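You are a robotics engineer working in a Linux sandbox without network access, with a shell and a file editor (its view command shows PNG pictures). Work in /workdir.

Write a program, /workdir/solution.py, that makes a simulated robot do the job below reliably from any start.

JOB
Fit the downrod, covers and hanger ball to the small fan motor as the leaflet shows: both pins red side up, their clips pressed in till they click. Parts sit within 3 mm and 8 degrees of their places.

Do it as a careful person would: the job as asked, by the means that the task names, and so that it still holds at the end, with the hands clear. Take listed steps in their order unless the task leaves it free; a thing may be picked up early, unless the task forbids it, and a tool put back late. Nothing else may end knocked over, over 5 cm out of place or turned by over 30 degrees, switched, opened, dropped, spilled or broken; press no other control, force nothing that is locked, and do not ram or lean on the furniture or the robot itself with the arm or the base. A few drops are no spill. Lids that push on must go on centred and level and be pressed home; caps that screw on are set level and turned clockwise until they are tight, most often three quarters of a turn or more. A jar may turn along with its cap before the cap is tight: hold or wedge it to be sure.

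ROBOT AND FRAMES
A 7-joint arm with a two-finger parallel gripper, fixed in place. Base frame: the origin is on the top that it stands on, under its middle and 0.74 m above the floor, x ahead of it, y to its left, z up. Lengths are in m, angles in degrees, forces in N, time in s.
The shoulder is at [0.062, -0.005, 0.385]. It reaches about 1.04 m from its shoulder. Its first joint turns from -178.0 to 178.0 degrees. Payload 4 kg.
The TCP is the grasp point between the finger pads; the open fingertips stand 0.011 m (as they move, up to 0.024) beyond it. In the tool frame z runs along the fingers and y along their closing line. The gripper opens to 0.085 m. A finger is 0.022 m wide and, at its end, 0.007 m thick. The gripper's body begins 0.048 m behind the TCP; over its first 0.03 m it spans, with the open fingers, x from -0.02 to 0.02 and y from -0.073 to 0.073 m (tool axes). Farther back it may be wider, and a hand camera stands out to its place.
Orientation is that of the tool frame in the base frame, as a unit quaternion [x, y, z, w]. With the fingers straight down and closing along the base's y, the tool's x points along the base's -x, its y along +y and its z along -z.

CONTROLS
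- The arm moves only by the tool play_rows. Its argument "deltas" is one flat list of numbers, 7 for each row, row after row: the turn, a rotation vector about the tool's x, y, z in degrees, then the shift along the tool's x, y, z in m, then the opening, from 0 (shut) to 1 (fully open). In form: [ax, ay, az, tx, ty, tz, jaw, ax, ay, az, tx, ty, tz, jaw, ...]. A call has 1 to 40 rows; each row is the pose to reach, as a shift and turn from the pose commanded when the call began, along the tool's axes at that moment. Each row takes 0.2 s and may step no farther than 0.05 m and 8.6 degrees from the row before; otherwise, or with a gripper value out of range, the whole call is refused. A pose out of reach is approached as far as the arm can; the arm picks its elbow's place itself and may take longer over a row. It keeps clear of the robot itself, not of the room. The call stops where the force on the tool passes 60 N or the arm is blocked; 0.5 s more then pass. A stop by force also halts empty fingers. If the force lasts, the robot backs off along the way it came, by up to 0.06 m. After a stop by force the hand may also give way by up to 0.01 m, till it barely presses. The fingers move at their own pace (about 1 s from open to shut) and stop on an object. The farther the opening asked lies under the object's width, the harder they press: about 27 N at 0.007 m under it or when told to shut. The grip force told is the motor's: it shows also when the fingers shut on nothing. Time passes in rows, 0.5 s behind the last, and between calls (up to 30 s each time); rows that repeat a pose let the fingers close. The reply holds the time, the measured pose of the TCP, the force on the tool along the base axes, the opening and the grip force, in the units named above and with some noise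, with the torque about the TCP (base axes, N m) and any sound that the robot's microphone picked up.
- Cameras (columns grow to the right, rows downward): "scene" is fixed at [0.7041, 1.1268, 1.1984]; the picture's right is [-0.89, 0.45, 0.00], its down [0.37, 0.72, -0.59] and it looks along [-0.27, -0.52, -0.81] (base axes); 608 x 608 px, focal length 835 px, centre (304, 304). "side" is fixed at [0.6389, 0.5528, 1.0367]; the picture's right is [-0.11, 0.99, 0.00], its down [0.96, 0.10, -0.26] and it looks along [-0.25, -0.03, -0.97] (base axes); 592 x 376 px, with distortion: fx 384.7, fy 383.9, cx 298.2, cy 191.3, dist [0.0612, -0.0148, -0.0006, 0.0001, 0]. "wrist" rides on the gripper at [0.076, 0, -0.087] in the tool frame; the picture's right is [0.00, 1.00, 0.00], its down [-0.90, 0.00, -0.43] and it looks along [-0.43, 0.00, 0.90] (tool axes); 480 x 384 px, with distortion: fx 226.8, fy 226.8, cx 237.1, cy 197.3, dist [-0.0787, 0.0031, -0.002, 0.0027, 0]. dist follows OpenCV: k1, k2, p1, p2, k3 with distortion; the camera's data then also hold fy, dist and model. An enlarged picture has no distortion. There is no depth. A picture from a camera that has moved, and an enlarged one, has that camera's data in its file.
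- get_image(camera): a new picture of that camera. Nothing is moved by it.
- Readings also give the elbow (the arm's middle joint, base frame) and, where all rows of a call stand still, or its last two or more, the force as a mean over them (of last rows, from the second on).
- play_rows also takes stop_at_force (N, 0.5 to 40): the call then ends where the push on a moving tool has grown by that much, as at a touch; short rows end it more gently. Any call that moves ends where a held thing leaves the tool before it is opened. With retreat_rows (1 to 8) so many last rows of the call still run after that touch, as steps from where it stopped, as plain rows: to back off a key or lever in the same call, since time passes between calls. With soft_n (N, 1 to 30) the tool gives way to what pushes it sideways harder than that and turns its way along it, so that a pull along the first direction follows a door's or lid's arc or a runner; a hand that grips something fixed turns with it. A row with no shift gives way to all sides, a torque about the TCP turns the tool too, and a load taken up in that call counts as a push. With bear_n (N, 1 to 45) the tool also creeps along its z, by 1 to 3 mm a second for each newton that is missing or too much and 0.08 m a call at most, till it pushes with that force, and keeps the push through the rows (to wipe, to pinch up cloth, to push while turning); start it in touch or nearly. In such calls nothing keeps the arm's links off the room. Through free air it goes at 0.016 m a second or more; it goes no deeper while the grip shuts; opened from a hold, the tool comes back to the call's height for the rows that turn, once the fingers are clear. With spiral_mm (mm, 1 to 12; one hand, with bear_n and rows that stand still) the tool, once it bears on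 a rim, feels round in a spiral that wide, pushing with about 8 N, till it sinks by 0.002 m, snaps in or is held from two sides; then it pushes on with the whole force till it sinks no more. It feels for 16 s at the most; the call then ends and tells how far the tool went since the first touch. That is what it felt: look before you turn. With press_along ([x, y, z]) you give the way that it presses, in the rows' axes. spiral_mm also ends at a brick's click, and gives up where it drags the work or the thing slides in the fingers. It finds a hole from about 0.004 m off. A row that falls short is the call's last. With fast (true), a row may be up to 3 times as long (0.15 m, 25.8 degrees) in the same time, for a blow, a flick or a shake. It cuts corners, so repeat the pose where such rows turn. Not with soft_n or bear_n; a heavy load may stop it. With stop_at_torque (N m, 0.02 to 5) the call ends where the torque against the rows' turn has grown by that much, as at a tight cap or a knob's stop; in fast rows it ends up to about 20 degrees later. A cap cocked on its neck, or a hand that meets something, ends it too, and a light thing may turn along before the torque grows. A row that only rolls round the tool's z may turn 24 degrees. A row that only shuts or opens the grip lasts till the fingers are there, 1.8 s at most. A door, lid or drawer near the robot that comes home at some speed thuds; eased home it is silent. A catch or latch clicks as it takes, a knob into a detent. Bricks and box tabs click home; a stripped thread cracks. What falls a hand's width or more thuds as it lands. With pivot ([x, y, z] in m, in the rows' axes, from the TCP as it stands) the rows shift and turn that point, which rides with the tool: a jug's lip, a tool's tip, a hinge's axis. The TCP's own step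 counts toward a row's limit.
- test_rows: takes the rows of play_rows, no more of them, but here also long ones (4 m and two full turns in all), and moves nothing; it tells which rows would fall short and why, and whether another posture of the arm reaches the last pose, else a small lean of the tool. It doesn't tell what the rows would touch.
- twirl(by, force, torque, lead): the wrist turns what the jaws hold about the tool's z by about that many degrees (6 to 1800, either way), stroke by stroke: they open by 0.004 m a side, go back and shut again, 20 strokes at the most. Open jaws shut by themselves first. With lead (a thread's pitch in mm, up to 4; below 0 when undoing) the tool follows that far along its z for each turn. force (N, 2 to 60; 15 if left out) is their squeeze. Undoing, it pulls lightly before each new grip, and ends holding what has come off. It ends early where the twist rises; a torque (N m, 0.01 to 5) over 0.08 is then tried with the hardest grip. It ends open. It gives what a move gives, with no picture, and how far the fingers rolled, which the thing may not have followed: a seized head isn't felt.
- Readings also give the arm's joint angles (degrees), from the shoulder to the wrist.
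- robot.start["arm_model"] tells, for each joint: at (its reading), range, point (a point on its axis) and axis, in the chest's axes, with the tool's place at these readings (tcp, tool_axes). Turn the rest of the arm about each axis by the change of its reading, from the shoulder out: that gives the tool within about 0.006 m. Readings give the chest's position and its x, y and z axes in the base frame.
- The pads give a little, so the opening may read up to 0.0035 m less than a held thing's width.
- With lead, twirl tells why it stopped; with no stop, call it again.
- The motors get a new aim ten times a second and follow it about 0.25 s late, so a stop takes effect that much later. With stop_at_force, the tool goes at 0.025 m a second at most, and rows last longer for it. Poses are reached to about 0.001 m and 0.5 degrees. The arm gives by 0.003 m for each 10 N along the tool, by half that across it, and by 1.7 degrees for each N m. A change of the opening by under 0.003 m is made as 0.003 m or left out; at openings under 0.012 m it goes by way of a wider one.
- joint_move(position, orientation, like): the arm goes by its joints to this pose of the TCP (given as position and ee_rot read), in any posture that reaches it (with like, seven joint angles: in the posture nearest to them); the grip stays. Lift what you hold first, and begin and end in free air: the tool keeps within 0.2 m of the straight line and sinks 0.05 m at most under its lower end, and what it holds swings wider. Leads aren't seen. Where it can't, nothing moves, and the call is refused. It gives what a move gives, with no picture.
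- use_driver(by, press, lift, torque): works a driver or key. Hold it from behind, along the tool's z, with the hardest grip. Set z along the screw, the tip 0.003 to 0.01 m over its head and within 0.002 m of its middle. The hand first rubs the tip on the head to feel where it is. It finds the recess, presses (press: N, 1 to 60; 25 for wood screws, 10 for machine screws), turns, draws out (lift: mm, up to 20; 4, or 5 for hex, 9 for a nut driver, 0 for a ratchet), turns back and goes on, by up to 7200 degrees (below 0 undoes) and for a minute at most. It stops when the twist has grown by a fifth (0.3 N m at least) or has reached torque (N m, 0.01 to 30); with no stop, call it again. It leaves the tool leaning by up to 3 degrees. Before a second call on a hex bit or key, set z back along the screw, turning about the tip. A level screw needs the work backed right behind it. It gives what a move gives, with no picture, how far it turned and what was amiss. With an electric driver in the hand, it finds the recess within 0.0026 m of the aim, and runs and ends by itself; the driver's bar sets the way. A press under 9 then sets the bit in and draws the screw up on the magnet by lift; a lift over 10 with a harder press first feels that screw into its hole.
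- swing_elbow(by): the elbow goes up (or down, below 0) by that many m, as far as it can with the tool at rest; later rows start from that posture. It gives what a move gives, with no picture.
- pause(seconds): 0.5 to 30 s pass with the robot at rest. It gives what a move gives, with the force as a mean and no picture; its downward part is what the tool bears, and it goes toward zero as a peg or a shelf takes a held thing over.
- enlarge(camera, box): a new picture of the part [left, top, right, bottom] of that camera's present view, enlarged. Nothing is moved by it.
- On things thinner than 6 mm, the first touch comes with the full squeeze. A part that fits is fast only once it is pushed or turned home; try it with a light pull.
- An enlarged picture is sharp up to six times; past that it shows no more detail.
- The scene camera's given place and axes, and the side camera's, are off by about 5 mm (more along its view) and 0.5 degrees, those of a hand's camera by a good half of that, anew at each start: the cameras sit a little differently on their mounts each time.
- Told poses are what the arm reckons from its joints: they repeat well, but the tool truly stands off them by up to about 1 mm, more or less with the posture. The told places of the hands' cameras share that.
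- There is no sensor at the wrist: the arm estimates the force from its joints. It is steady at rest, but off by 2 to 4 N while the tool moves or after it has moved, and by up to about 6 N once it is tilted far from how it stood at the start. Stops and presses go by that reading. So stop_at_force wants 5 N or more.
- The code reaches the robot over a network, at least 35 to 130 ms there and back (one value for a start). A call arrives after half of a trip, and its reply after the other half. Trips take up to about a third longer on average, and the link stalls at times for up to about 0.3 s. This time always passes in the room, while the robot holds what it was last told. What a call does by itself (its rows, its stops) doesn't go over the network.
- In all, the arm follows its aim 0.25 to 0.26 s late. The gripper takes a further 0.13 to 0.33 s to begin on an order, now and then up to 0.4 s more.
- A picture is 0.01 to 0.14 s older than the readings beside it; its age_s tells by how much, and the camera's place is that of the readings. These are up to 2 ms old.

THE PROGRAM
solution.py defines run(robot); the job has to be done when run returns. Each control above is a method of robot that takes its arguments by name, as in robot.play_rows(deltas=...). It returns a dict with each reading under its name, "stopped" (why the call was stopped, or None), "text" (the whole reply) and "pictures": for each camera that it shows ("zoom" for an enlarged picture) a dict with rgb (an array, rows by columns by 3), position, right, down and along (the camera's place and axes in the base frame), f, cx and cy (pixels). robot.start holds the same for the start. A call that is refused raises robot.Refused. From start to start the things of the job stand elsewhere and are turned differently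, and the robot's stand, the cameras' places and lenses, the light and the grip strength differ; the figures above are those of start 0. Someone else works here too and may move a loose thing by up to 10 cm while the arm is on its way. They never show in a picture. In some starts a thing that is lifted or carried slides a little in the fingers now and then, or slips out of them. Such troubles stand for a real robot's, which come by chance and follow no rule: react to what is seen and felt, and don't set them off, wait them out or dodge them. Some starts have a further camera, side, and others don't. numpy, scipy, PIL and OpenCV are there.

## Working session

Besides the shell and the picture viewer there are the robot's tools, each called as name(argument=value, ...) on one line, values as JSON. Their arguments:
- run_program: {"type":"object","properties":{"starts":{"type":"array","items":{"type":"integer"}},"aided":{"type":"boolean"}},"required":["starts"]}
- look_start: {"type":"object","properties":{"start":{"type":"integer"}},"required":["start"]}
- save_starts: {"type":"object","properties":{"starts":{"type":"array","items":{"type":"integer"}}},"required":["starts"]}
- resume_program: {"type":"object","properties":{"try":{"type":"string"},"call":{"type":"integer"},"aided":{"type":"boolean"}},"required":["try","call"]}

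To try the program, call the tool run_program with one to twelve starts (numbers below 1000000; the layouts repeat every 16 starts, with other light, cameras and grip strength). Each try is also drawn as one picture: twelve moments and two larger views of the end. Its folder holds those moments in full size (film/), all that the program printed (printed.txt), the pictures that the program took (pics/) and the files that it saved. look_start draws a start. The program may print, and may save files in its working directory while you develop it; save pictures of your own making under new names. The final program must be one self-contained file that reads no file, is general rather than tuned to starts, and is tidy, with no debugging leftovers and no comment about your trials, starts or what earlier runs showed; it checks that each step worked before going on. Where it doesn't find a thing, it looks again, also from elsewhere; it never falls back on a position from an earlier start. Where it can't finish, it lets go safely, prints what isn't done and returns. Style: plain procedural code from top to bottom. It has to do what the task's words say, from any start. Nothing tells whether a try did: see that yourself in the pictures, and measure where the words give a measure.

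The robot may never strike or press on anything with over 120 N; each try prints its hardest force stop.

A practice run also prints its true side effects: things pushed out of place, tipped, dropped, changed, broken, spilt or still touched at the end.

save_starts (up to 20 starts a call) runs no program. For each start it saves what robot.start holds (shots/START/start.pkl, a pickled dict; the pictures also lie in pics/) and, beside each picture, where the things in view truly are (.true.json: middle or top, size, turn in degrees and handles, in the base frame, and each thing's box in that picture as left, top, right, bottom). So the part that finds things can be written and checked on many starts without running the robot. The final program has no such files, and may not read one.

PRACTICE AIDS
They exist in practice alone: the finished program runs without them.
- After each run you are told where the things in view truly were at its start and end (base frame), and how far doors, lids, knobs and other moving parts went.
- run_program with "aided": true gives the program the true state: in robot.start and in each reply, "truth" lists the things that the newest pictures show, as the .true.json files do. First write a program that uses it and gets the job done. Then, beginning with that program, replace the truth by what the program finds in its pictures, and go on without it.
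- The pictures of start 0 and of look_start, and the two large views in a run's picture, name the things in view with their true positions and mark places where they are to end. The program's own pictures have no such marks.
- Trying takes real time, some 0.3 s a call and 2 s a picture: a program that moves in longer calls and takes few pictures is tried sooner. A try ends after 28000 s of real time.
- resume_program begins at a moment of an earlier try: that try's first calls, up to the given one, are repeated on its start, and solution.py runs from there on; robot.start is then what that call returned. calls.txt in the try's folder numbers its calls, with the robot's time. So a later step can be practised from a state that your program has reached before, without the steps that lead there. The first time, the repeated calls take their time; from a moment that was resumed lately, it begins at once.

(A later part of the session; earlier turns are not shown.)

```bash
cd /workdir && ls && wc -l src/* solution.py
```

```text
__pycache__
build.sh
core.py
dev.py
e1.py
edit.py
lg.py
lib0.py
mont.py
ov.py
pics
runs
shots
solution.py
src
src_015
src_016
src_v1
src_v2
start0
sv.py
t
tab.py
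v
   104 src/a_head.py
   136 src/b_shapes.py
    87 src/b_shapes2.py
   282 src/c_vision.py
   391 src/d_arm.py
   215 src/e_plan.py
    93 src/f_kit.py
   237 src/g_find.py
   597 src/h_fit.py
  2236 solution.py
  4378 total
```

```bash
cd /workdir && cp -r src src_017 && cat src/a_head.py src/d_arm.py
```

```text
"""Fits the downrod, pins, clips, covers and hanger ball to the fan motor.

Lengths are in mm, angles in degrees, poses are 4 x 4 matrices in the base frame.
The kit frame has its origin on the table under the motor's axis, x along the
coupling's cross hole towards the downrod's holder and y towards the leaflet.
Parts are measured by fitting their outlines to the edges in enlarged pictures.
"""
from contextlib import suppress
from functools import cache
from itertools import islice, product

import cv2
import numpy as np
from scipy.linalg import block_diag
from scipy.spatial.transform import Rotation

X, Y, Z = np.eye(3)
FULL_OPENING = 85.0
BOARD_TOP = 9.0
ROD_HOLDER = (175, 65)
CLIP_BLOCKS = ((-145, -112), (-205, -112))
ROD_LENGTH = 152.0
LOWER_HOLE = 107.0     # height of the coupling's cross hole
BALL_HOLE = 32.0       # height of the ball's cross hole over its foot
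SLEEVE = 16.0          # outer radius of the coupling and of the ball's neck
PIN_LENGTH = 43.2      # from the head to the tip
PIN_HOLE = 36.55       # from the head to the hole for the clip
WIRE = 1.4
OVER_LOOSE_PARTS = 105.0

rig = {}      # the robot, its last reading, the pose last commanded, the cameras' corrections
things = {}   # what has been found, by name


class Trouble(Exception):
    """A step did not work."""


class Impasse(Trouble):
    """Trying the step again would not help."""


# ---------------------------------------------------------------- poses

def unit(v):
    return v / np.maximum(np.linalg.norm(v, axis=-1, keepdims=True), 1e-9)


def shift(x, y=None, z=None):
    T = np.eye(4)
    T[:3, 3] = x if y is None else (x, y, z)
    return T


def turn(axis, degrees=1.0):
    T = np.eye(4)
    T[:3, :3] = cv2.Rodrigues(np.radians(degrees) * np.asarray(axis, float))[0]
    return T


def inverse(T):
    return np.linalg.inv(T)


def carry(T, points):
    return np.asarray(points, float) @ T[:3, :3].T + T[:3, 3]


def turn_vector(T):
    return Rotation.from_matrix(T[:3, :3]).as_rotvec(degrees=True)


def turned_about(T, point, rotation):
    return shift(point) @ rotation @ shift(-np.asarray(point)) @ T


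def angle_between(a, b):
    return float(np.degrees(np.arccos(np.clip(unit(a) @ unit(b), -1, 1))))


def aligning(a, b):
    """The least turn that brings direction a onto b."""
    return turn(unit(np.cross(a, b)), angle_between(a, b))


def heading(v):
    return float(np.degrees(np.arctan2(v[1], v[0])))


def wrapped(degrees, period=360.0):
    return (degrees + period / 2) % period - period / 2


def apart(A, B):
    """Distance and angle between two poses."""
    D = inverse(A) @ B
    return float(np.linalg.norm(D[:3, 3])), float(np.linalg.norm(turn_vector(D)))


def hand_turn(azimuth, lean=0.0):
    """Fingers down with the camera towards the azimuth; the hand leans that way too, or away if lean < 0."""
    return turn(Z, azimuth) @ turn(Y, lean) @ turn(X, 180)


# ---------------------------------------------------------------- the arm's postures and clearance

def chain(joints):
    """The tool's pose, and each joint's point and axis, at these joint angles."""
    arm, T = rig["arm"], np.eye(4)
    points, axes = [], []
    for point, axis, change in zip(arm["points"], arm["axes"], joints - arm["at"]):
        points.append(carry(T, point))
        axes.append(T[:3, :3] @ axis)
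        step = turn(axis, change)
        step[:3, 3] = point - step[:3, :3] @ point
        T = T @ step
    return T @ arm["tool"], np.array(points), np.array(axes)


def beyond_range(joints, margin):
    low, high = rig["arm"]["range"].T
    return joints - np.clip(joints, low + margin, high - margin)


def settle(goal, joints, limits=1.0):
    """Joint angles near the given ones that reach the goal, elbow up and off the joints' ends; None if there are none."""
    for _ in range(40):
        T, points, axes = chain(joints)
        miss = np.r_[T[:3, 3] - goal[:3, 3], 5 * turn_vector(T @ inverse(goal))]
        over = beyond_range(joints, np.array([25, 3, 25, 6, 25, 10, 25]))
        J = np.vstack([np.radians(np.cross(axes, T[:3, 3] - points)).T, 5 * axes.T,
                       0.02 * np.eye(7)[2], 0.1 * limits * np.diag(over != 0), 0.03 * np.eye(7)])
        step = np.linalg.lstsq(J, -np.r_[miss, 0.02 * joints[2], 0.1 * limits * over, np.zeros(7)], rcond=None)[0]
        joints = joints + step * min(1.0, 20 / (np.abs(step).max() + 1e-9))
        if np.abs(step).max() < 0.3:
            break
    return joints if np.linalg.norm(miss) < 4 and not (limits and beyond_range(joints, 2.5).any()) else None


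def stretch(T):
    """How far the wrist is from the shoulder with the tool at T."""
    return float(np.linalg.norm(carry(T, rig["arm"]["wrist"]) - rig["arm"]["points"][1]))


def in_reach(T, spare=6.0):
    return 0.37 * rig["arm"]["span"] < stretch(T) < rig["arm"]["span"] - spare


def postures(goal, near):
    """The postures that reach the goal, the easiest first."""
    if not in_reach(goal, 2.0):
        return []
    outward = heading(carry(goal, rig["arm"]["wrist"]) - rig["arm"]["points"][0])
    plain = settle(goal, np.array([outward, 40, 0, 80, 5, 50, wrapped(heading(goal[:3, 0]) - outward)]), limits=0)
    if plain is None:
        return []
    found = []
    for seed in (wrapped(plain), wrapped(plain * [1, 1, 1, 1, 1, -1, 1] + [0, 0, 0, 0, 180, 0, 180])):
        others = [seed - 360 * np.sign(seed[k]) * np.eye(7)[k] for k in (4, 6) if abs(seed[k]) > 150]
        found += [q for q in (settle(goal, s) for s in [seed] + others) if q is not None and arm_clearance(q) > 0]
    return sorted(found, key=lambda q: 2 * abs(q[2]) + 0.4 * abs(q[4]) + 0.6 * np.abs(q - near).max())


def kit():
    return things["board"]["T"]


def room_clearance(points):
    """How far points of the kit frame are from the leaflet, the wiring boxes beside the board and the wall."""
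    x, y, z = points.T
    leaflet = np.max([np.abs(x) - 265, z - 270, 0.87 * (140 - y) + 0.5 * z], axis=0)
    return np.min([leaflet, np.max([405 - x, 40 - y, z - 45], axis=0), 470 - y], axis=0)


def clearance(points, without=()):
    """The least distance from these points to what stands on the table."""
    if "motor" not in things:
        return float(points[:, 2].min() - 240)
    least = min(room_clearance(carry(inverse(kit()), points)).min(), STAND["distance"](points).min())
    if "table" not in without:
        least = min(least, points[:, 2].min())
    for name, thing in things.items():
        if name not in without and not thing["held"] and not thing.get("lost"):
            middle, radius = thing["shape"]["bound"]
            near = points[np.linalg.norm(points - carry(thing["T"], middle), axis=1) < radius + max(least, 0)]
            if len(near):
                least = min(least, thing["shape"]["distance"](carry(inverse(thing["T"]), near)).min())
    return float(least)


def links(joints, count):
    """Points along the middle of the upper arm, the forearm and the wrist."""
    T, points, _ = chain(joints)
    corners = [points[1], points[3], points[5], carry(T, [0, 0, -180])]
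    return np.vstack([np.linspace(a, b, count) for a, b in zip(corners, corners[1:])])


def arm_clearance(joints):
    return clearance(links(joints, 6)) - 50


def hand_points(width):
    """Points all over the hand and what it holds, in the tool frame."""
    load = [carry(t["T"], t["shape"]["skin"]) for t in things.values() if t["held"]]
    return np.vstack([hand_shape(width)["skin"]] + load)


# ---------------------------------------------------------------- moving

def take_reading(reply):
    T = shift(1000 * np.asarray(reply["position"]))
    T[:3, :3] = Rotation.from_quat(reply["ee_rot"]).as_matrix()
    rig.update(tool=T, width=1000 * reply["width"], joints=np.array(reply["joint angles"], float),
               force=np.array(reply["force"], float), still=False)
    rig["heard"] = rig.get("heard", "") + str(reply.get("heard") or "")
    return reply


def set_up(robot):
    start, model = robot.start, robot.start["arm_model"]
    things.clear()
    rig.clear()
    take_reading(start)
    chest = shift(1000 * np.asarray(start["chest position"]))
    chest[:3, :3] = np.transpose(start["chest axes"])
    tool = shift(1000 * np.asarray(model["tcp"]))
    tool[:3, :3] = Rotation.from_matrix(np.transpose(model["tool_axes"])).as_matrix()
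    tool = chest @ tool
    points = carry(chest, 1000 * np.asarray(model["point"]))
    rig["arm"] = dict(points=points, axes=unit(np.asarray(model["axis"]) @ chest[:3, :3].T), tool=tool,
                      at=np.array(model["at"]), range=np.array(model["range"], float), wrist=carry(inverse(tool), points[5]),
                      span=np.linalg.norm(points[3] - points[1]) + np.linalg.norm(points[5] - points[3]))
    rig["arm"]["range"][1, 0] = -6.0   # farther back the upper arm comes near the pole
    rig.update(robot=robot, aim=tool.copy(), opening=FULL_OPENING, drift=np.eye(4), still=True,
               cameras=start["pictures"], mount=inverse(tool) @ camera_pose(start["pictures"]["wrist"]),
               lens=dict(wrist=estimate(np.eye(4), [3, 3, 4, 0.3, 0.3, 0.3]),
                         scene=estimate(np.eye(4), [5, 5, 10, 0.5, 0.5, 0.5])))


def held():
    return next((name for name, thing in things.items() if thing["held"]), None)


def check_grip(reply):
    """Notices when the held part is no longer between the fingers."""
    name = held()
    if name and ("left the tool" in str(reply["stopped"]) or rig["width"] < max(0.5, things[name]["gripped"] - 4)):
        things[name].update(T=rig["tool"] @ things[name]["T"], held=False, lost=True)
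        raise Trouble(f"the {name} slipped out of the fingers")


def steps_through(poses, pace):
    """Steps of pace mm that lead from the first pose straight through the others."""
    steps = []
    for last, goal in zip(poses, poses[1:]):
        D = inverse(last) @ goal
        count = int(max(np.linalg.norm(D[:3, 3]) / pace, np.linalg.norm(turn_vector(D)) / min(7.0, 2 * pace))) + 1
        steps += [last @ shift(D[:3, 3] * k / count) @ turn(turn_vector(D), k / count) for k in range(1, count + 1)]
    return steps


def rows_of(poses):
    offsets = [inverse(rig["aim"]) @ T for T in poses]
    return [float(v) for D in offsets for v in (*turn_vector(D), *D[:3, 3] / 1000, rig["opening"] / FULL_OPENING)]


def glide(*goals, pace=25.0, dwell=0, **how):
    """Moves in straight lines through the goals. Returns why the move stopped early, or None."""
    steps = steps_through([rig["aim"], *goals], pace) + [goals[-1]] * dwell
    for first in range(0, len(steps), 40):
        poses = steps[first:first + 40]
        reply = take_reading(rig["robot"].play_rows(deltas=rows_of(poses), **how))
        distance, angle = apart(rig["tool"], poses[-1])
        stopped = reply["stopped"] or ("it fell short" if distance > 20 or angle > 6 else None)
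        rig["aim"] = (rig["tool"] if stopped or "bear_n" in how else poses[-1]).copy()
        check_grip(reply)
        if stopped:
            return stopped
    return None


def set_jaws(opening):
    """Orders an opening for the empty hand and waits for the fingers."""
    before, rig["opening"] = rig["width"], opening
    if abs(before - opening) > 1:
        glide(rig["aim"])
    for _ in range(3):
        if opening > before + 2 and abs(rig["width"] - opening) > 1.5:
            glide(rig["aim"], dwell=2)


def raised(T, height):
    """T lifted by so much, and drawn in or pushed out as far as the arm's reach asks."""
    T = shift(0, 0, height) @ T
    outward = unit((carry(T, rig["arm"]["wrist"]) - rig["arm"]["points"][1]) * [1, 1, 0])
    for _ in range(20 if height else 0):
        if not in_reach(T):
            T = shift(outward * (5 if stretch(T) < 0.6 * rig["arm"]["span"] else -5)) @ T
    return T


def joint_path(first, last, step):
    return np.linspace(first, last, int(np.abs(last - first).max() / step) + 4)


def swing_is_clear(first, last, points):
    """Whether turning all joints evenly from one posture to the other keeps clear and near the straight line."""
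    path = joint_path(first, last, 3)
    poses = [chain(q)[0] for q in path]
    track = np.array([T[:3, 3] for T in poses])
    line = np.linspace(track[0], track[-1], 20)
    if np.linalg.norm(track[:, None] - line, axis=2).min(axis=1).max() > 170:
        return False
    if track[:, 2].min() < min(track[0, 2], track[-1, 2]) - 40:
        return False
    if np.ptp(track[:, :2], axis=0).max() > 80 and min(carry(T, points)[:, 2].min() for T in poses) < OVER_LOOSE_PARTS:
        return False
    arm_room = min(0.0, arm_clearance(first) - 1)
    for T, q in zip(poses, path):
        from_ends = min(sum(apart(T, end)) for end in (poses[0], poses[-1]))
        if clearance(carry(T, points)) < min(18, 8 + from_ends / 5) or arm_clearance(q) < arm_room:
            return False
    return True


def climb(T, joints, level, points):
    """Poses from T up to this level, the hand getting more upright if it has to, and the last posture; None if barred."""
    height = level - T[2, 3]
    if height <= 0:
        return [T], joints
    room, erect = min(3.0, clearance(carry(T, points)) - 0.5), turn_vector(aligning(T[:3, 2], -Z))
    for share in (0, 0.4, 0.8):
        poses = [T, raised(T, min(40.0, 0.4 * height)), raised(turned_about(T, T[:3, 3], turn(erect, share)), height)]
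        end = settle_near(poses[-1], joints)
        if end is not None and not beyond_range(end, 2).any() and all(
                clearance(carry(step, points)) > room for step in steps_through(poses, 15)):
            return poses, end
    return None


def routes(goal):
    """Ways to the goal: the poses to rise through, the postures to swing through and the poses to come down through."""
    points, climbs = hand_points(rig["width"]), {}
    for hops, end, level in product((1, 2, 3), postures(goal, rig["joints"]), (0, *range(130, 431, 30))):
        for T, joints in (rig["aim"], rig["joints"]), (goal, end):
            if (level, *joints) not in climbs:
                climbs[level, *joints] = climb(T, joints, level, points)
        up, down = climbs[level, *rig["joints"]], climbs[level, *end]
        if up and down:
            stops = np.linspace(up[1], down[1], hops + 1)
            if all(swing_is_clear(p, q, points) for p, q in zip(stops, stops[1:])):
                yield up[0][1:], [(chain(q)[0], q) for q in stops[1:-1]] + [(down[0][-1], down[1])], down[0][-2::-1]


def settle_near(goal, joints):
    """The posture in which a short straight move from these joint angles ends."""
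    for _ in range(14):
        T, points, axes = chain(joints)
        miss, over = np.r_[T[:3, 3] - goal[:3, 3], 5 * turn_vector(T @ inverse(goal))], beyond_range(joints, 4)
        J = np.vstack([np.radians(np.cross(axes, T[:3, 3] - points)).T, 5 * axes.T, np.diag(over != 0), 0.3 * np.eye(7)])
        step = np.linalg.lstsq(J, -np.r_[miss, over, np.zeros(7)], rcond=None)[0]
        joints = joints + step * min(1.0, 12 / (np.abs(step).max() + 1e-9))
    return joints if np.linalg.norm(miss) < 5 else None


def swing(T, joints):
    """Turns the joints to this pose and posture, or follows that path by rows. Returns whether the arm could."""
    robot = rig["robot"]
    try:
        reply = take_reading(robot.joint_move(position=(T[:3, 3] / 1000).tolist(), like=joints.tolist(),
                                              orientation=Rotation.from_matrix(T[:3, :3]).as_quat().tolist()))
        rig["aim"] = T.copy() if apart(rig["tool"], T)[0] < 5 else rig["tool"].copy()
        check_grip(reply)
        stopped = reply["stopped"]
    except robot.Refused:
        poses = [chain(q)[0] for q in joint_path(rig["joints"], joints, 12)[1:-1]] + [T]
        if "fall short" in robot.test_rows(deltas=rows_of(poses))["text"]:
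            return False
        stopped = glide(*poses)
    rig["drift"] = np.eye(4)
    if stopped:
        raise Trouble("the arm was stopped on its way")
    return True


def stand_tall():
    """Lifts the hand high and turns it upright. Returns whether that changed anything."""
    points = hand_points(rig["width"])
    up = climb(rig["aim"], rig["joints"], 350, points)
    if up is None:
        return False
    top = up[0][-1]
    upright = raised(turned_about(top, top[:3, 3], aligning(top[:3, 2], -Z)), 20)
    if sum(apart(upright, rig["aim"])) < 30 or any(clearance(carry(T, points)) < 15 for T in steps_through([top, upright], 15)):
        return False
    glide(*up[0][1:], upright)
    return True


def travel(goal):
    """Goes to the goal over everything that stands on the table; where there is no way, from higher up."""
    for _ in range(5):
        start = rig["aim"]
        for up, hops, down in islice(routes(goal), 8):
            if up:
                glide(*up)
            if all(swing(T, joints) for T, joints in hops):
                if down:
                    glide(*down)
                if apart(goal, rig["tool"])[0] < 6:
                    return
            if rig["aim"] is not start:
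                break
        else:
            if not stand_tall():
                break
    raise Trouble("the arm found no clear way")


# ---------------------------------------------------------------- taking pictures

def come_to_rest():
    if not rig["still"]:
        check_grip(take_reading(rig["robot"].pause(seconds=0.6)))
        rig["still"] = True


def snapshot(camera):
    come_to_rest()
    return make_view(rig["robot"].get_image(camera=camera)["pictures"][camera], camera)


def enlargement(camera, box):
    come_to_rest()
    return rig["robot"].enlarge(camera=camera, box=[int(v) for v in np.round(box)])["pictures"]["zoom"]


def close_up(camera, point, size):
    """An enlarged view that takes in about size mm around a point."""
    come_to_rest()
    whole = rig["cameras"][camera]
    told = rig["tool"] @ rig["mount"] if camera == "wrist" else camera_pose(whole)
    local = carry(inverse(told @ rig["lens"][camera]["T"]), point)
    flat = np.clip(local[:2] / max(local[2], 1.0), -1.3, 1.3)
    bend = whole["dist"][0] if whole.get("dist") is not None else 0.0
    frame = np.array(whole["rgb"].shape[1::-1], float)
    half = frame / 2 * np.clip(size * whole["f"] / max(local[2], 1.0) / frame[1], 1 / 6, 0.9)
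    middle = np.clip(whole["f"] * flat * (1 + bend * flat @ flat) + [whole["cx"], whole["cy"]], half, frame - half)
    view = make_view(enlargement(camera, np.r_[middle - half, middle + half]), camera)
    if camera == "wrist":
        rig["tool"] = view["tool"].copy()
    return view


def mosaic():
    """One sharp view of all that the wrist camera sees beyond the fingers, put together from four enlargements."""
    frame = np.tile(rig["cameras"]["wrist"]["rgb"].shape[1::-1], 2)
    pictures = [enlargement("wrist", frame * [u, v, u + 0.37, v + 0.37]) for u in (0.15, 0.48) for v in (0, 0.33)]
    f = pictures[0]["f"]
    starts = np.array([(-p["cx"] * f / p["f"], -p["cy"] * f / p["f"]) for p in pictures])
    ends = starts + [frame[:2] * f / p["f"] for p in pictures]
    corner = np.sort(starts, axis=0)[1]
    size = tuple((np.sort(ends, axis=0)[-2] - corner).astype(int).tolist())
    total, weights = 0.0, 0.0
    for picture, start in zip(pictures, starts):
        k, rgb = f / picture["f"], np.ascontiguousarray(picture["rgb"])
        into = np.c_[k * np.eye(2), start - corner + (k - 1) / 2]
        ramps = [np.minimum(np.arange(n), np.arange(n)[::-1]).clip(0, 25) ** 2 + 1.0 for n in rgb.shape[:2]]
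        weight = cv2.warpAffine(np.outer(*ramps).astype(np.float32), into, size)[..., None] + 1e-6
        total = total + weight * cv2.warpAffine(rgb, into, size, borderMode=cv2.BORDER_REPLICATE)
        weights = weights + weight
    return make_view(dict(pictures[0], rgb=total / weights + 0.5, cx=-corner[0], cy=-corner[1]), "wrist")


def looking_at(point, azimuth, lean, distance):
    """The tool's pose that puts the point in the middle of the wrist picture."""
    return shift(point) @ hand_turn(azimuth, lean) @ shift(-carry(rig["mount"], [0, 0, distance]))


def can_stand(T, room, width=None, without=()):
    points = carry(T, hand_points(rig["width"] if width is None else width))
    return in_reach(T) and clearance(points, without) > room and bool(postures(T, rig["joints"]))


def look_from(point, azimuth, lean, distance):
    """Brings the wrist camera to look at the point, as nearly from the given side as the arm and the room allow."""
    options = [(abs(a) / 3 + abs(b) + c / 3, a, b, c) for a in range(-180, 180, 15)
               for b in range(-50, 41, 10) for c in (0, 30, 70, 120, 180) if abs(lean + b) <= 56]
    poses = (looking_at(point, azimuth + a, lean + b, distance + c) for _, a, b, c in sorted(options))
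    for T in islice((T for T in poses if can_stand(T, 22)), 0, 60, 20):
        with suppress(Trouble):
            return travel(T)
    raise Trouble("the camera can't be brought there")
```

```bash
cd /workdir && cat src/e_plan.py src/f_kit.py
```

```text
# ---------------------------------------------------------------- choosing grips

# How a part may rest on a level top, as turns about its y: first as it is needed, then ever farther from that.
TILTS = dict(rod=(0, 90), pin=(-6.6, 90), clip=(0, 90, -90), cover=(0, 96.5), ring=(0,), canopy=(0, 51, 180), ball=(0, 103, 180))


def kind(name):
    return name.split()[-1]


def grounded(part, T):
    """The part turned as T turns it, with its middle over the origin and its lowest point level with that."""
    middle = carry(T, SHAPES[part]["bound"][0])
    return shift(-middle[0], -middle[1], -carry(T, SHAPES[part]["skin"])[:, 2].min()) @ T


def rests(part):
    return [grounded(part, turn(Y, tilt)) for tilt in TILTS[part]]


def grip(rotation, point, across, depth, width, opening, cost=0.0, makeshift=False):
    """A way to hold a part: the point, in the part's frame, lies so far across the pads and so deep between them.

    A makeshift grip only serves to bring the part to a better place."""
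    pinch = np.array([across, 0, fingertip(width) - depth])
    return dict(T=shift(point) @ rotation @ shift(-pinch), pinch=pinch, width=width, opening=opening, cost=cost, makeshift=makeshift)


def present_grip(name):
    """The grip in which the held part is seen to be."""
    return dict(things[name]["way"], T=inverse(things[name]["T"]), slack=1.0)


def pin_grips():
    """By two sides of the head, the pads ending flush with it; by the head's ends, over the shank; or by the shank."""
    ways = []
    for roll, side in product((0, 90, 180, 270), (1, -1)):
        for lean, depth, skew in product((-45, -35, -25, -12, 0, 10, 18, 25, 35, 50), (3, 1.5, 0, -1.5), (0, -25, 25)):
            flush = 11 - (5 - depth * np.sin(np.radians(lean))) / np.cos(np.radians(lean))
            ways.append(grip(turn(X, roll) @ hand_turn(90 - 90 * side + skew, side * lean), (5.5, 0, 0), -side * flush * (lean >= 0),
                             depth, (14 if roll % 180 else 12) + abs(skew) / 11, 24 + abs(skew) / 8,
                             abs(lean) / 4 - 4 * depth + 5 * abs(skew), skew != 0))
        for lean, across in product((15, 25, 35, 45, 55, 65), (-6, -1, 1, 6)):
            ways.append(grip(turn(X, roll + (90 - lean if roll % 180 else lean)) @ hand_turn(90 * side), (5.5, 0, 0), across,
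                             -4.3 if lean == 45 else -3.7, 11, 22, 20 + abs(lean - 40) / 2 + abs(across), True))
        for lean, low in product((-35, -45, -55), (-2.5, -1.5)):
            ways.append(grip(turn(X, roll) @ hand_turn(90 - 90 * side, side * lean), carry(turn(X, roll), (-21, 0, low)),
                             -11 * side, 0, 6, 20, 60 + low))
    return ways


def clip_grips():
    """By the faces of the loop, with a corner of the pads, from the side to which it bulges."""
    ways = []
    for side, lean, y, z in product((1, -1), (0, 12, 25, 32, 40), (-6, -2, 1, 2.5, 3.5, 4.5, 5.5), (27, 29, 31, 32.5, 34)):
        way = grip(hand_turn(90 * side, side * lean), (0, y, z), -11 * side, 0, WIRE, 13)
        across, _, along = carry(inverse(way["T"]), SHAPES["clip"]["lines"][:, :3]).T
        ways.append(dict(way, cost=40 - np.sum((np.abs(across) < 11) & (along < fingertip(WIRE)))))
    return ways


def grips(part):
    """The ways to hold a part, the best first."""
    around, steep, across = range(0, 360, 15), (-55, -45, -35, 35, 45), (-115, -90, -65, 65, 90, 115)
    if part == "rod":
        ways = [grip(hand_turn(a, lean), (0, 0, 136), 0, 12, 21.3, 40, abs(lean) + abs(wrapped(a, 180)) / 3)
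                for a in around for lean in (0, -12, -24)]
        ways += [grip(hand_turn(a, lean), (0, 0, 128), 0, 1.5, 21.3, 36, 90) for a in range(0, 360, 5) for lean in steep]
        ways += [grip(hand_turn(a, lean), (0, 0, 76), 0, 3, 21.3, 36, 150, True) for a in range(0, 360, 10) for lean in across]
    elif part == "ball":
        ways = [grip(hand_turn(a, lean), (0, 0, 41), 0, 11, 32, 50, abs(lean)) for a in around for lean in (0, -12, -24)]
        ways += [grip(hand_turn(a, lean), (0, 0, 39), 0, 6, 32, 50, 40 + abs(lean)) for a in around for lean in steep]
        ways += [grip(hand_turn(a, lean), (0, 0, 17), 0, 4, 45.5, 64, 200, True) for a in around for lean in (-135, -145, 135, 145)]
        ways += [grip(hand_turn(a, lean), (0, 0, 33), 0, 5, 32, 50, 150, True) for a in around for lean in across]
    elif part == "cover":
        ways = [grip(hand_turn(a, lean), (0, 0, 74.5), -4, 8, 36, 56, abs(lean + 42)) for a in around for lean in (-42, -50)]
        ways += [grip(hand_turn(a, lean), (0, 0, 75), 0, 5, 36, 56, 150, True) for a in around for lean in across]
    elif part == "ring":
        ways = [grip(hand_turn(a, lean), (0, 0, 2), -10.5, 0.5, 58, 76, abs(lean + 44)) for a in around for lean in (-44, -52)]
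    elif part == "canopy":
        ways = [grip(turn(Z, a) @ turn(Y, 16) @ hand_turn(side, lean), carry(turn(Z, a), (56.5, 0, 45)), 0, 7, 3.8, 20, abs(lean))
                for a in around for side in (90, 270) for lean in (0, -15)]
    elif part == "clip":
        ways = clip_grips()
    else:
        ways = pin_grips()
    return sorted(ways, key=lambda way: way["cost"])


def hand_room(T, width, without):
    return clearance(carry(T, hand_shape(width)["skin"]), without)


def points_down(T):
    return T[2, 2] < -0.45


def above(T, height):
    """The tool's pose from which it comes down on T in the plane of its pads."""
    return shift(height * unit(Z - T[2, 1] * T[:3, 1])) @ T


def awkwardness(T):
    found = postures(T, rig["joints"])
    return min((abs(q[2]) + 0.15 * abs(q[4]) + 0.15 * abs(q[6]) + 2 * max(0, 25 - q[3]) + np.abs(beyond_range(q, 15)).sum()
                for q in found), default=np.inf)


def cost_of_taking(name, way, T, margin=0.0):
    """How awkward it is for the open hand to come down on the part at T; infinite if it can't."""
    clear = (points_down(T) and in_reach(T, 6 + 3 * margin) and in_reach(above(T, 45), 6 + 3 * margin)
             and min(hand_room(T, w, [name]) for w in (way["width"], way["opening"])) > 1.0 + margin
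             and hand_room(T, way["opening"], [name, "board"]) > 2.5 + margin
             and all(hand_room(above(T, h), way["opening"], [name]) > 4 + margin for h in (15, 30, 50, 80, 120, 170)))
    return way["cost"] + max(awkwardness(T), awkwardness(above(T, 45))) if clear else np.inf


def cheapest(options, cost, tries):
    """The first few options whose cost is finite, as pairs of cost and option, the cheapest first."""
    rated = ((c, option) for option in options if np.isfinite(c := cost(option)))
    return sorted(islice(rated, tries), key=lambda pair: pair[0])


def cost_of_fitting(name, way, goal, known):
    """How awkward it is to bring the part through the goal's poses with this grip; infinite if it can't be done."""
    tools, slack = [pose @ way["T"] for pose in goal["poses"]], way.get("slack", 0.0)
    key = tuple(np.round(tools[0].ravel(), 2))
    if key not in known:
        clear = not way["makeshift"] and all(points_down(T) and in_reach(T, 6 - 3 * slack) for T in tools)
        clear = clear and all(hand_room(T, way["width"], [name]) > 0.6 - slack for T in tools)
        clear = clear and hand_room(tools[0], way["width"] + 3.5, [name]) > -0.7 - slack
        known[key] = max(awkwardness(T) for T in tools) if clear else np.inf
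    return goal["cost"] + known[key]


def is_vacant(name, T):
    """Whether nothing else is known to be where this part would be."""
    return clearance(carry(T, SHAPES[kind(name)]["bound"][0])[None], [name, "board", "table", "holders"]) > 2


def holder_poses(name):
    """The poses that the part would have in the kit's holders for it, as far as these are empty."""
    poses = dict(rod=[shift(*ROD_HOLDER, BOARD_TOP) @ turn(Z, 25)], clip=[shift(x, y - 2.4, 13.7) for x, y in CLIP_BLOCKS])
    return [kit() @ T for T in poses.get(kind(name), []) if is_vacant(name, kit() @ T)]


def free_spots(name):
    """Open places on the board, in easy reach, the roomiest first."""
    spots = []
    for x, y in product(range(-320, 321, 20), range(-140, 81, 20)):
        spot = carry(kit(), [x, y, BOARD_TOP])
        room = clearance(spot[None] + [0, 0, 12], [name, "board", "table"])
        far = np.linalg.norm((spot - rig["arm"]["points"][0])[:2]) / rig["arm"]["span"]
        if room > things[name]["shape"]["bound"][1] + 8:
            way_there = np.linalg.norm(spot - pose_of(name)[:3, 3])
            spots.append((min(room, 90) - 300 * max(0, abs(far - 0.72) - 0.1) - 0.05 * way_there, spot))
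    apart_spots = []
    for _, spot in sorted(spots, key=lambda pair: -pair[0]):
        if all(np.linalg.norm(spot - other) > 55 for other in apart_spots):
            apart_spots.append(spot)
    return apart_spots


def places(name, rest):
    """For each spot, the poses in which the part may be laid down so. An upright rod or clip goes into its holder."""
    if kind(name) == "clip" and rest[2, 2] > 0.999:
        return [[T, turned_about(T, carry(T, [0, 2.4, 0]), turn(Z, 180))] for T in holder_poses(name)]
    spots = [T[:3, 3] for T in holder_poses(name) if rest[2, 2] > 0.999] + free_spots(name)[:8]
    return [[shift(spot) @ turn(Z, yaw) @ rest for yaw in range(0, 360, 20)] for spot in spots]


def clears_floor(part, rest, way):
    T = rest @ way["T"]
    return points_down(T) and (part == "clip" or carry(T, hand_shape(way["opening"])["skin"])[:, 2].min() > 0.4)


def plan_taking(name, goals, relay=True):
    """A grip and the goal that it leads to; or, failing that, a grip and a place to lay the part down first.

    A held part keeps its grip. Returns None if there is no plan."""
    part, pose, ways, known = kind(name), pose_of(name), grips(kind(name)), {}

    def best_goal(way):
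        return min(((cost_of_fitting(name, way, goal, known), goal) for goal in goals), key=lambda pair: pair[0])

    def taking(at, rest, tries):
        """The grips that can take the part at a pose and then fit it or, given a rest, lay it down so."""
        in_hand = at is pose and things[name]["held"]

        def cost(way):
            if not points_down(at @ way["T"]) or rest is not None and not clears_floor(part, rest, way):
                return np.inf
            onward = best_goal(way)[0] if rest is None else 0.0
            return onward if in_hand or np.isinf(onward) else onward + cost_of_taking(name, way, at @ way["T"])
        return cheapest([present_grip(name)] if in_hand else ways, cost, tries)

    for _, way in taking(pose, None, 24):
        return way, best_goal(way)[1], None
    if not relay or not any(np.isfinite(best_goal(way)[0]) for way in ways):
        return None
    upright, *fallen = rests(part)[:1 if part in ("rod", "clip") else 2]
    steps = [(upright, None), (grounded(part, pose), upright)]
    for rest, next_rest in steps + [step for T in fallen for step in ((T, upright), (grounded(part, pose), T))]:
        firsts = taking(pose, rest, 40)
        for poses in places(name, rest) if firsts else []:
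            plans = []
            for place in poses:
                for cost, (first, way) in cheapest(firsts, lambda f: cost_of_taking(name, f[1], place @ f[1]["T"], -0.8), 1):
                    plans += [(first + cost + onward, way, place) for onward, _ in taking(place, next_rest, 1)]
            if plans:
                _, way, place = min(plans, key=lambda plan: plan[0])
                return way, None, place
    return None


# ---------------------------------------------------------------- finding the kit

def kit_from_colour(views):
    """The pose at which the green board, with the motor standing on it, best matches the views."""
    pitch, axis = 6.0, np.arange(-1250.0, 1251.0, 6.0)
    x, y = np.meshgrid(axis, axis)
    layers = []
    for height in (BOARD_TOP, 45.0):
        green = np.zeros(x.shape, np.float32)
        for view in views:
            pixels = project(view, np.dstack([x, y, np.full(x.shape, height)]))
            r, g, b = np.moveaxis(sample(view["rgb"], pixels).astype(np.float32) + 3, -1, 0)
            green += np.where((g > 1.12 * r) & (g > 1.18 * b), 1.0, -0.3) * in_picture(view, pixels) * (r + g + b > 15)
        layers.append(np.clip(green, -0.3, 1))
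    u, v = np.meshgrid(*[np.arange(-75, 76) * pitch] * 2)
    motor = cv2.filter2D(layers[1], -1, -2 * (np.hypot(u, v) < 98).astype(np.float32))
    best = (-np.inf, None)
    for yaw in range(0, 360, 3):
        outside = SHAPES["board"]["distance"](carry(turn(Z, -yaw), np.dstack([u, v, np.full(u.shape, BOARD_TOP)])))
        pattern = np.where(outside <= 0, np.hypot(u, v) > 150, -1.5 * (outside < 40)).astype(np.float32)
        _, score, _, (column, row) = cv2.minMaxLoc(cv2.filter2D(layers[0], -1, pattern) + motor)
        if score > best[0]:
            best = score, shift(axis[column], axis[row], 0) @ turn(Z, yaw)
    return best[1]


def place_kit(T):
    for name in ("motor", "board", "holders"):
        things[name] = estimate(T, [4, 4, 0.3, 0.03, 0.03, 0.5], SHAPES[name])


def outward(point):
    """The azimuth that points away from the robot."""
    return heading(point - rig["arm"]["points"][0])


def over(x, y):
    """Brings the wrist camera high over a point of the kit frame, with the fingers out of the way."""
    point = carry(kit(), [x, y, BOARD_TOP])
    look_from(point - 115 * turn(Z, outward(point))[:3, 0], outward(point), -10, 460)
    return point


def find_kit():
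    """Finds the board and the motor on it; where the guess is not borne out, looks from further places."""
    views = [snapshot("scene"), snapshot("wrist")]
    for azimuth in (0, 50, -50, 100, -100):
        place_kit(kit_from_colour(views))
        board = doubt(things["board"], [30, 30, 0.3, 0.03, 0.03, 4])
        try:
            over(0, -30)
            views.append(snapshot("wrist"))
            found = fit([(views[-1], board)], [board, rig["lens"]["wrist"]], 40, [things["motor"]])[0, 0]
            if found > 0.5:
                return place_kit(board["T"])
        except Trouble:
            pass
        things.clear()
        travel(turn(Z, azimuth) @ shift(480, 0, 420) @ hand_turn(0, -20))
        views.append(snapshot("wrist"))
    raise Trouble("the kit was not found")


def calibrate():
    """Measures how both cameras really sit, on the coupling and on the fingers."""
    motor, board, lens = things["motor"], things["board"], rig["lens"]
    coupling, pairs = carry(kit(), [0, 0, 105]), []
    set_jaws(50)
    for azimuth in (-80, 0, 80):
        T = shift(coupling + [0, 0, 80]) @ hand_turn(outward(coupling) + azimuth)
        glide(T) if pairs else travel(T)
        pairs.append((close_up("wrist", coupling, 90), motor))
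    unknowns = [motor, lens["wrist"]] + [view["drift"] for view, _ in pairs]
    fit(pairs, unknowns, 15)
    for opening in (50, 14):
        set_jaws(opening)
        view = close_up("wrist", carry(rig["tool"], [6, 0, 0]), max(45, opening + 25))
        pairs.append((view, estimate(np.eye(4), [1] * 6, fingers_shape(view["width"]), held=True)))
    found = fit(pairs, unknowns, 2)
    if found[:, 0].min() < 0.6:
        raise Trouble("the motor's coupling was not recognised")
    place_kit(motor["T"])
    set_jaws(FULL_OPENING)


def calibrate_scene_camera():
    """Measures how the scene camera really stands, on the board and the coupling."""
    lens, motor = rig["lens"]["scene"], things["motor"]
    pairs = [(snapshot("scene"), things["board"])]
    fit(pairs, [lens], 30, [motor])
    pairs.append((close_up("scene", carry(kit(), [0, 0, 105]), 90), motor))
    fit(pairs, [lens], 8, [motor])
    rely_on(lens, [0.7, 0.7, 1.5, 0.02, 0.02, 0.1])
```

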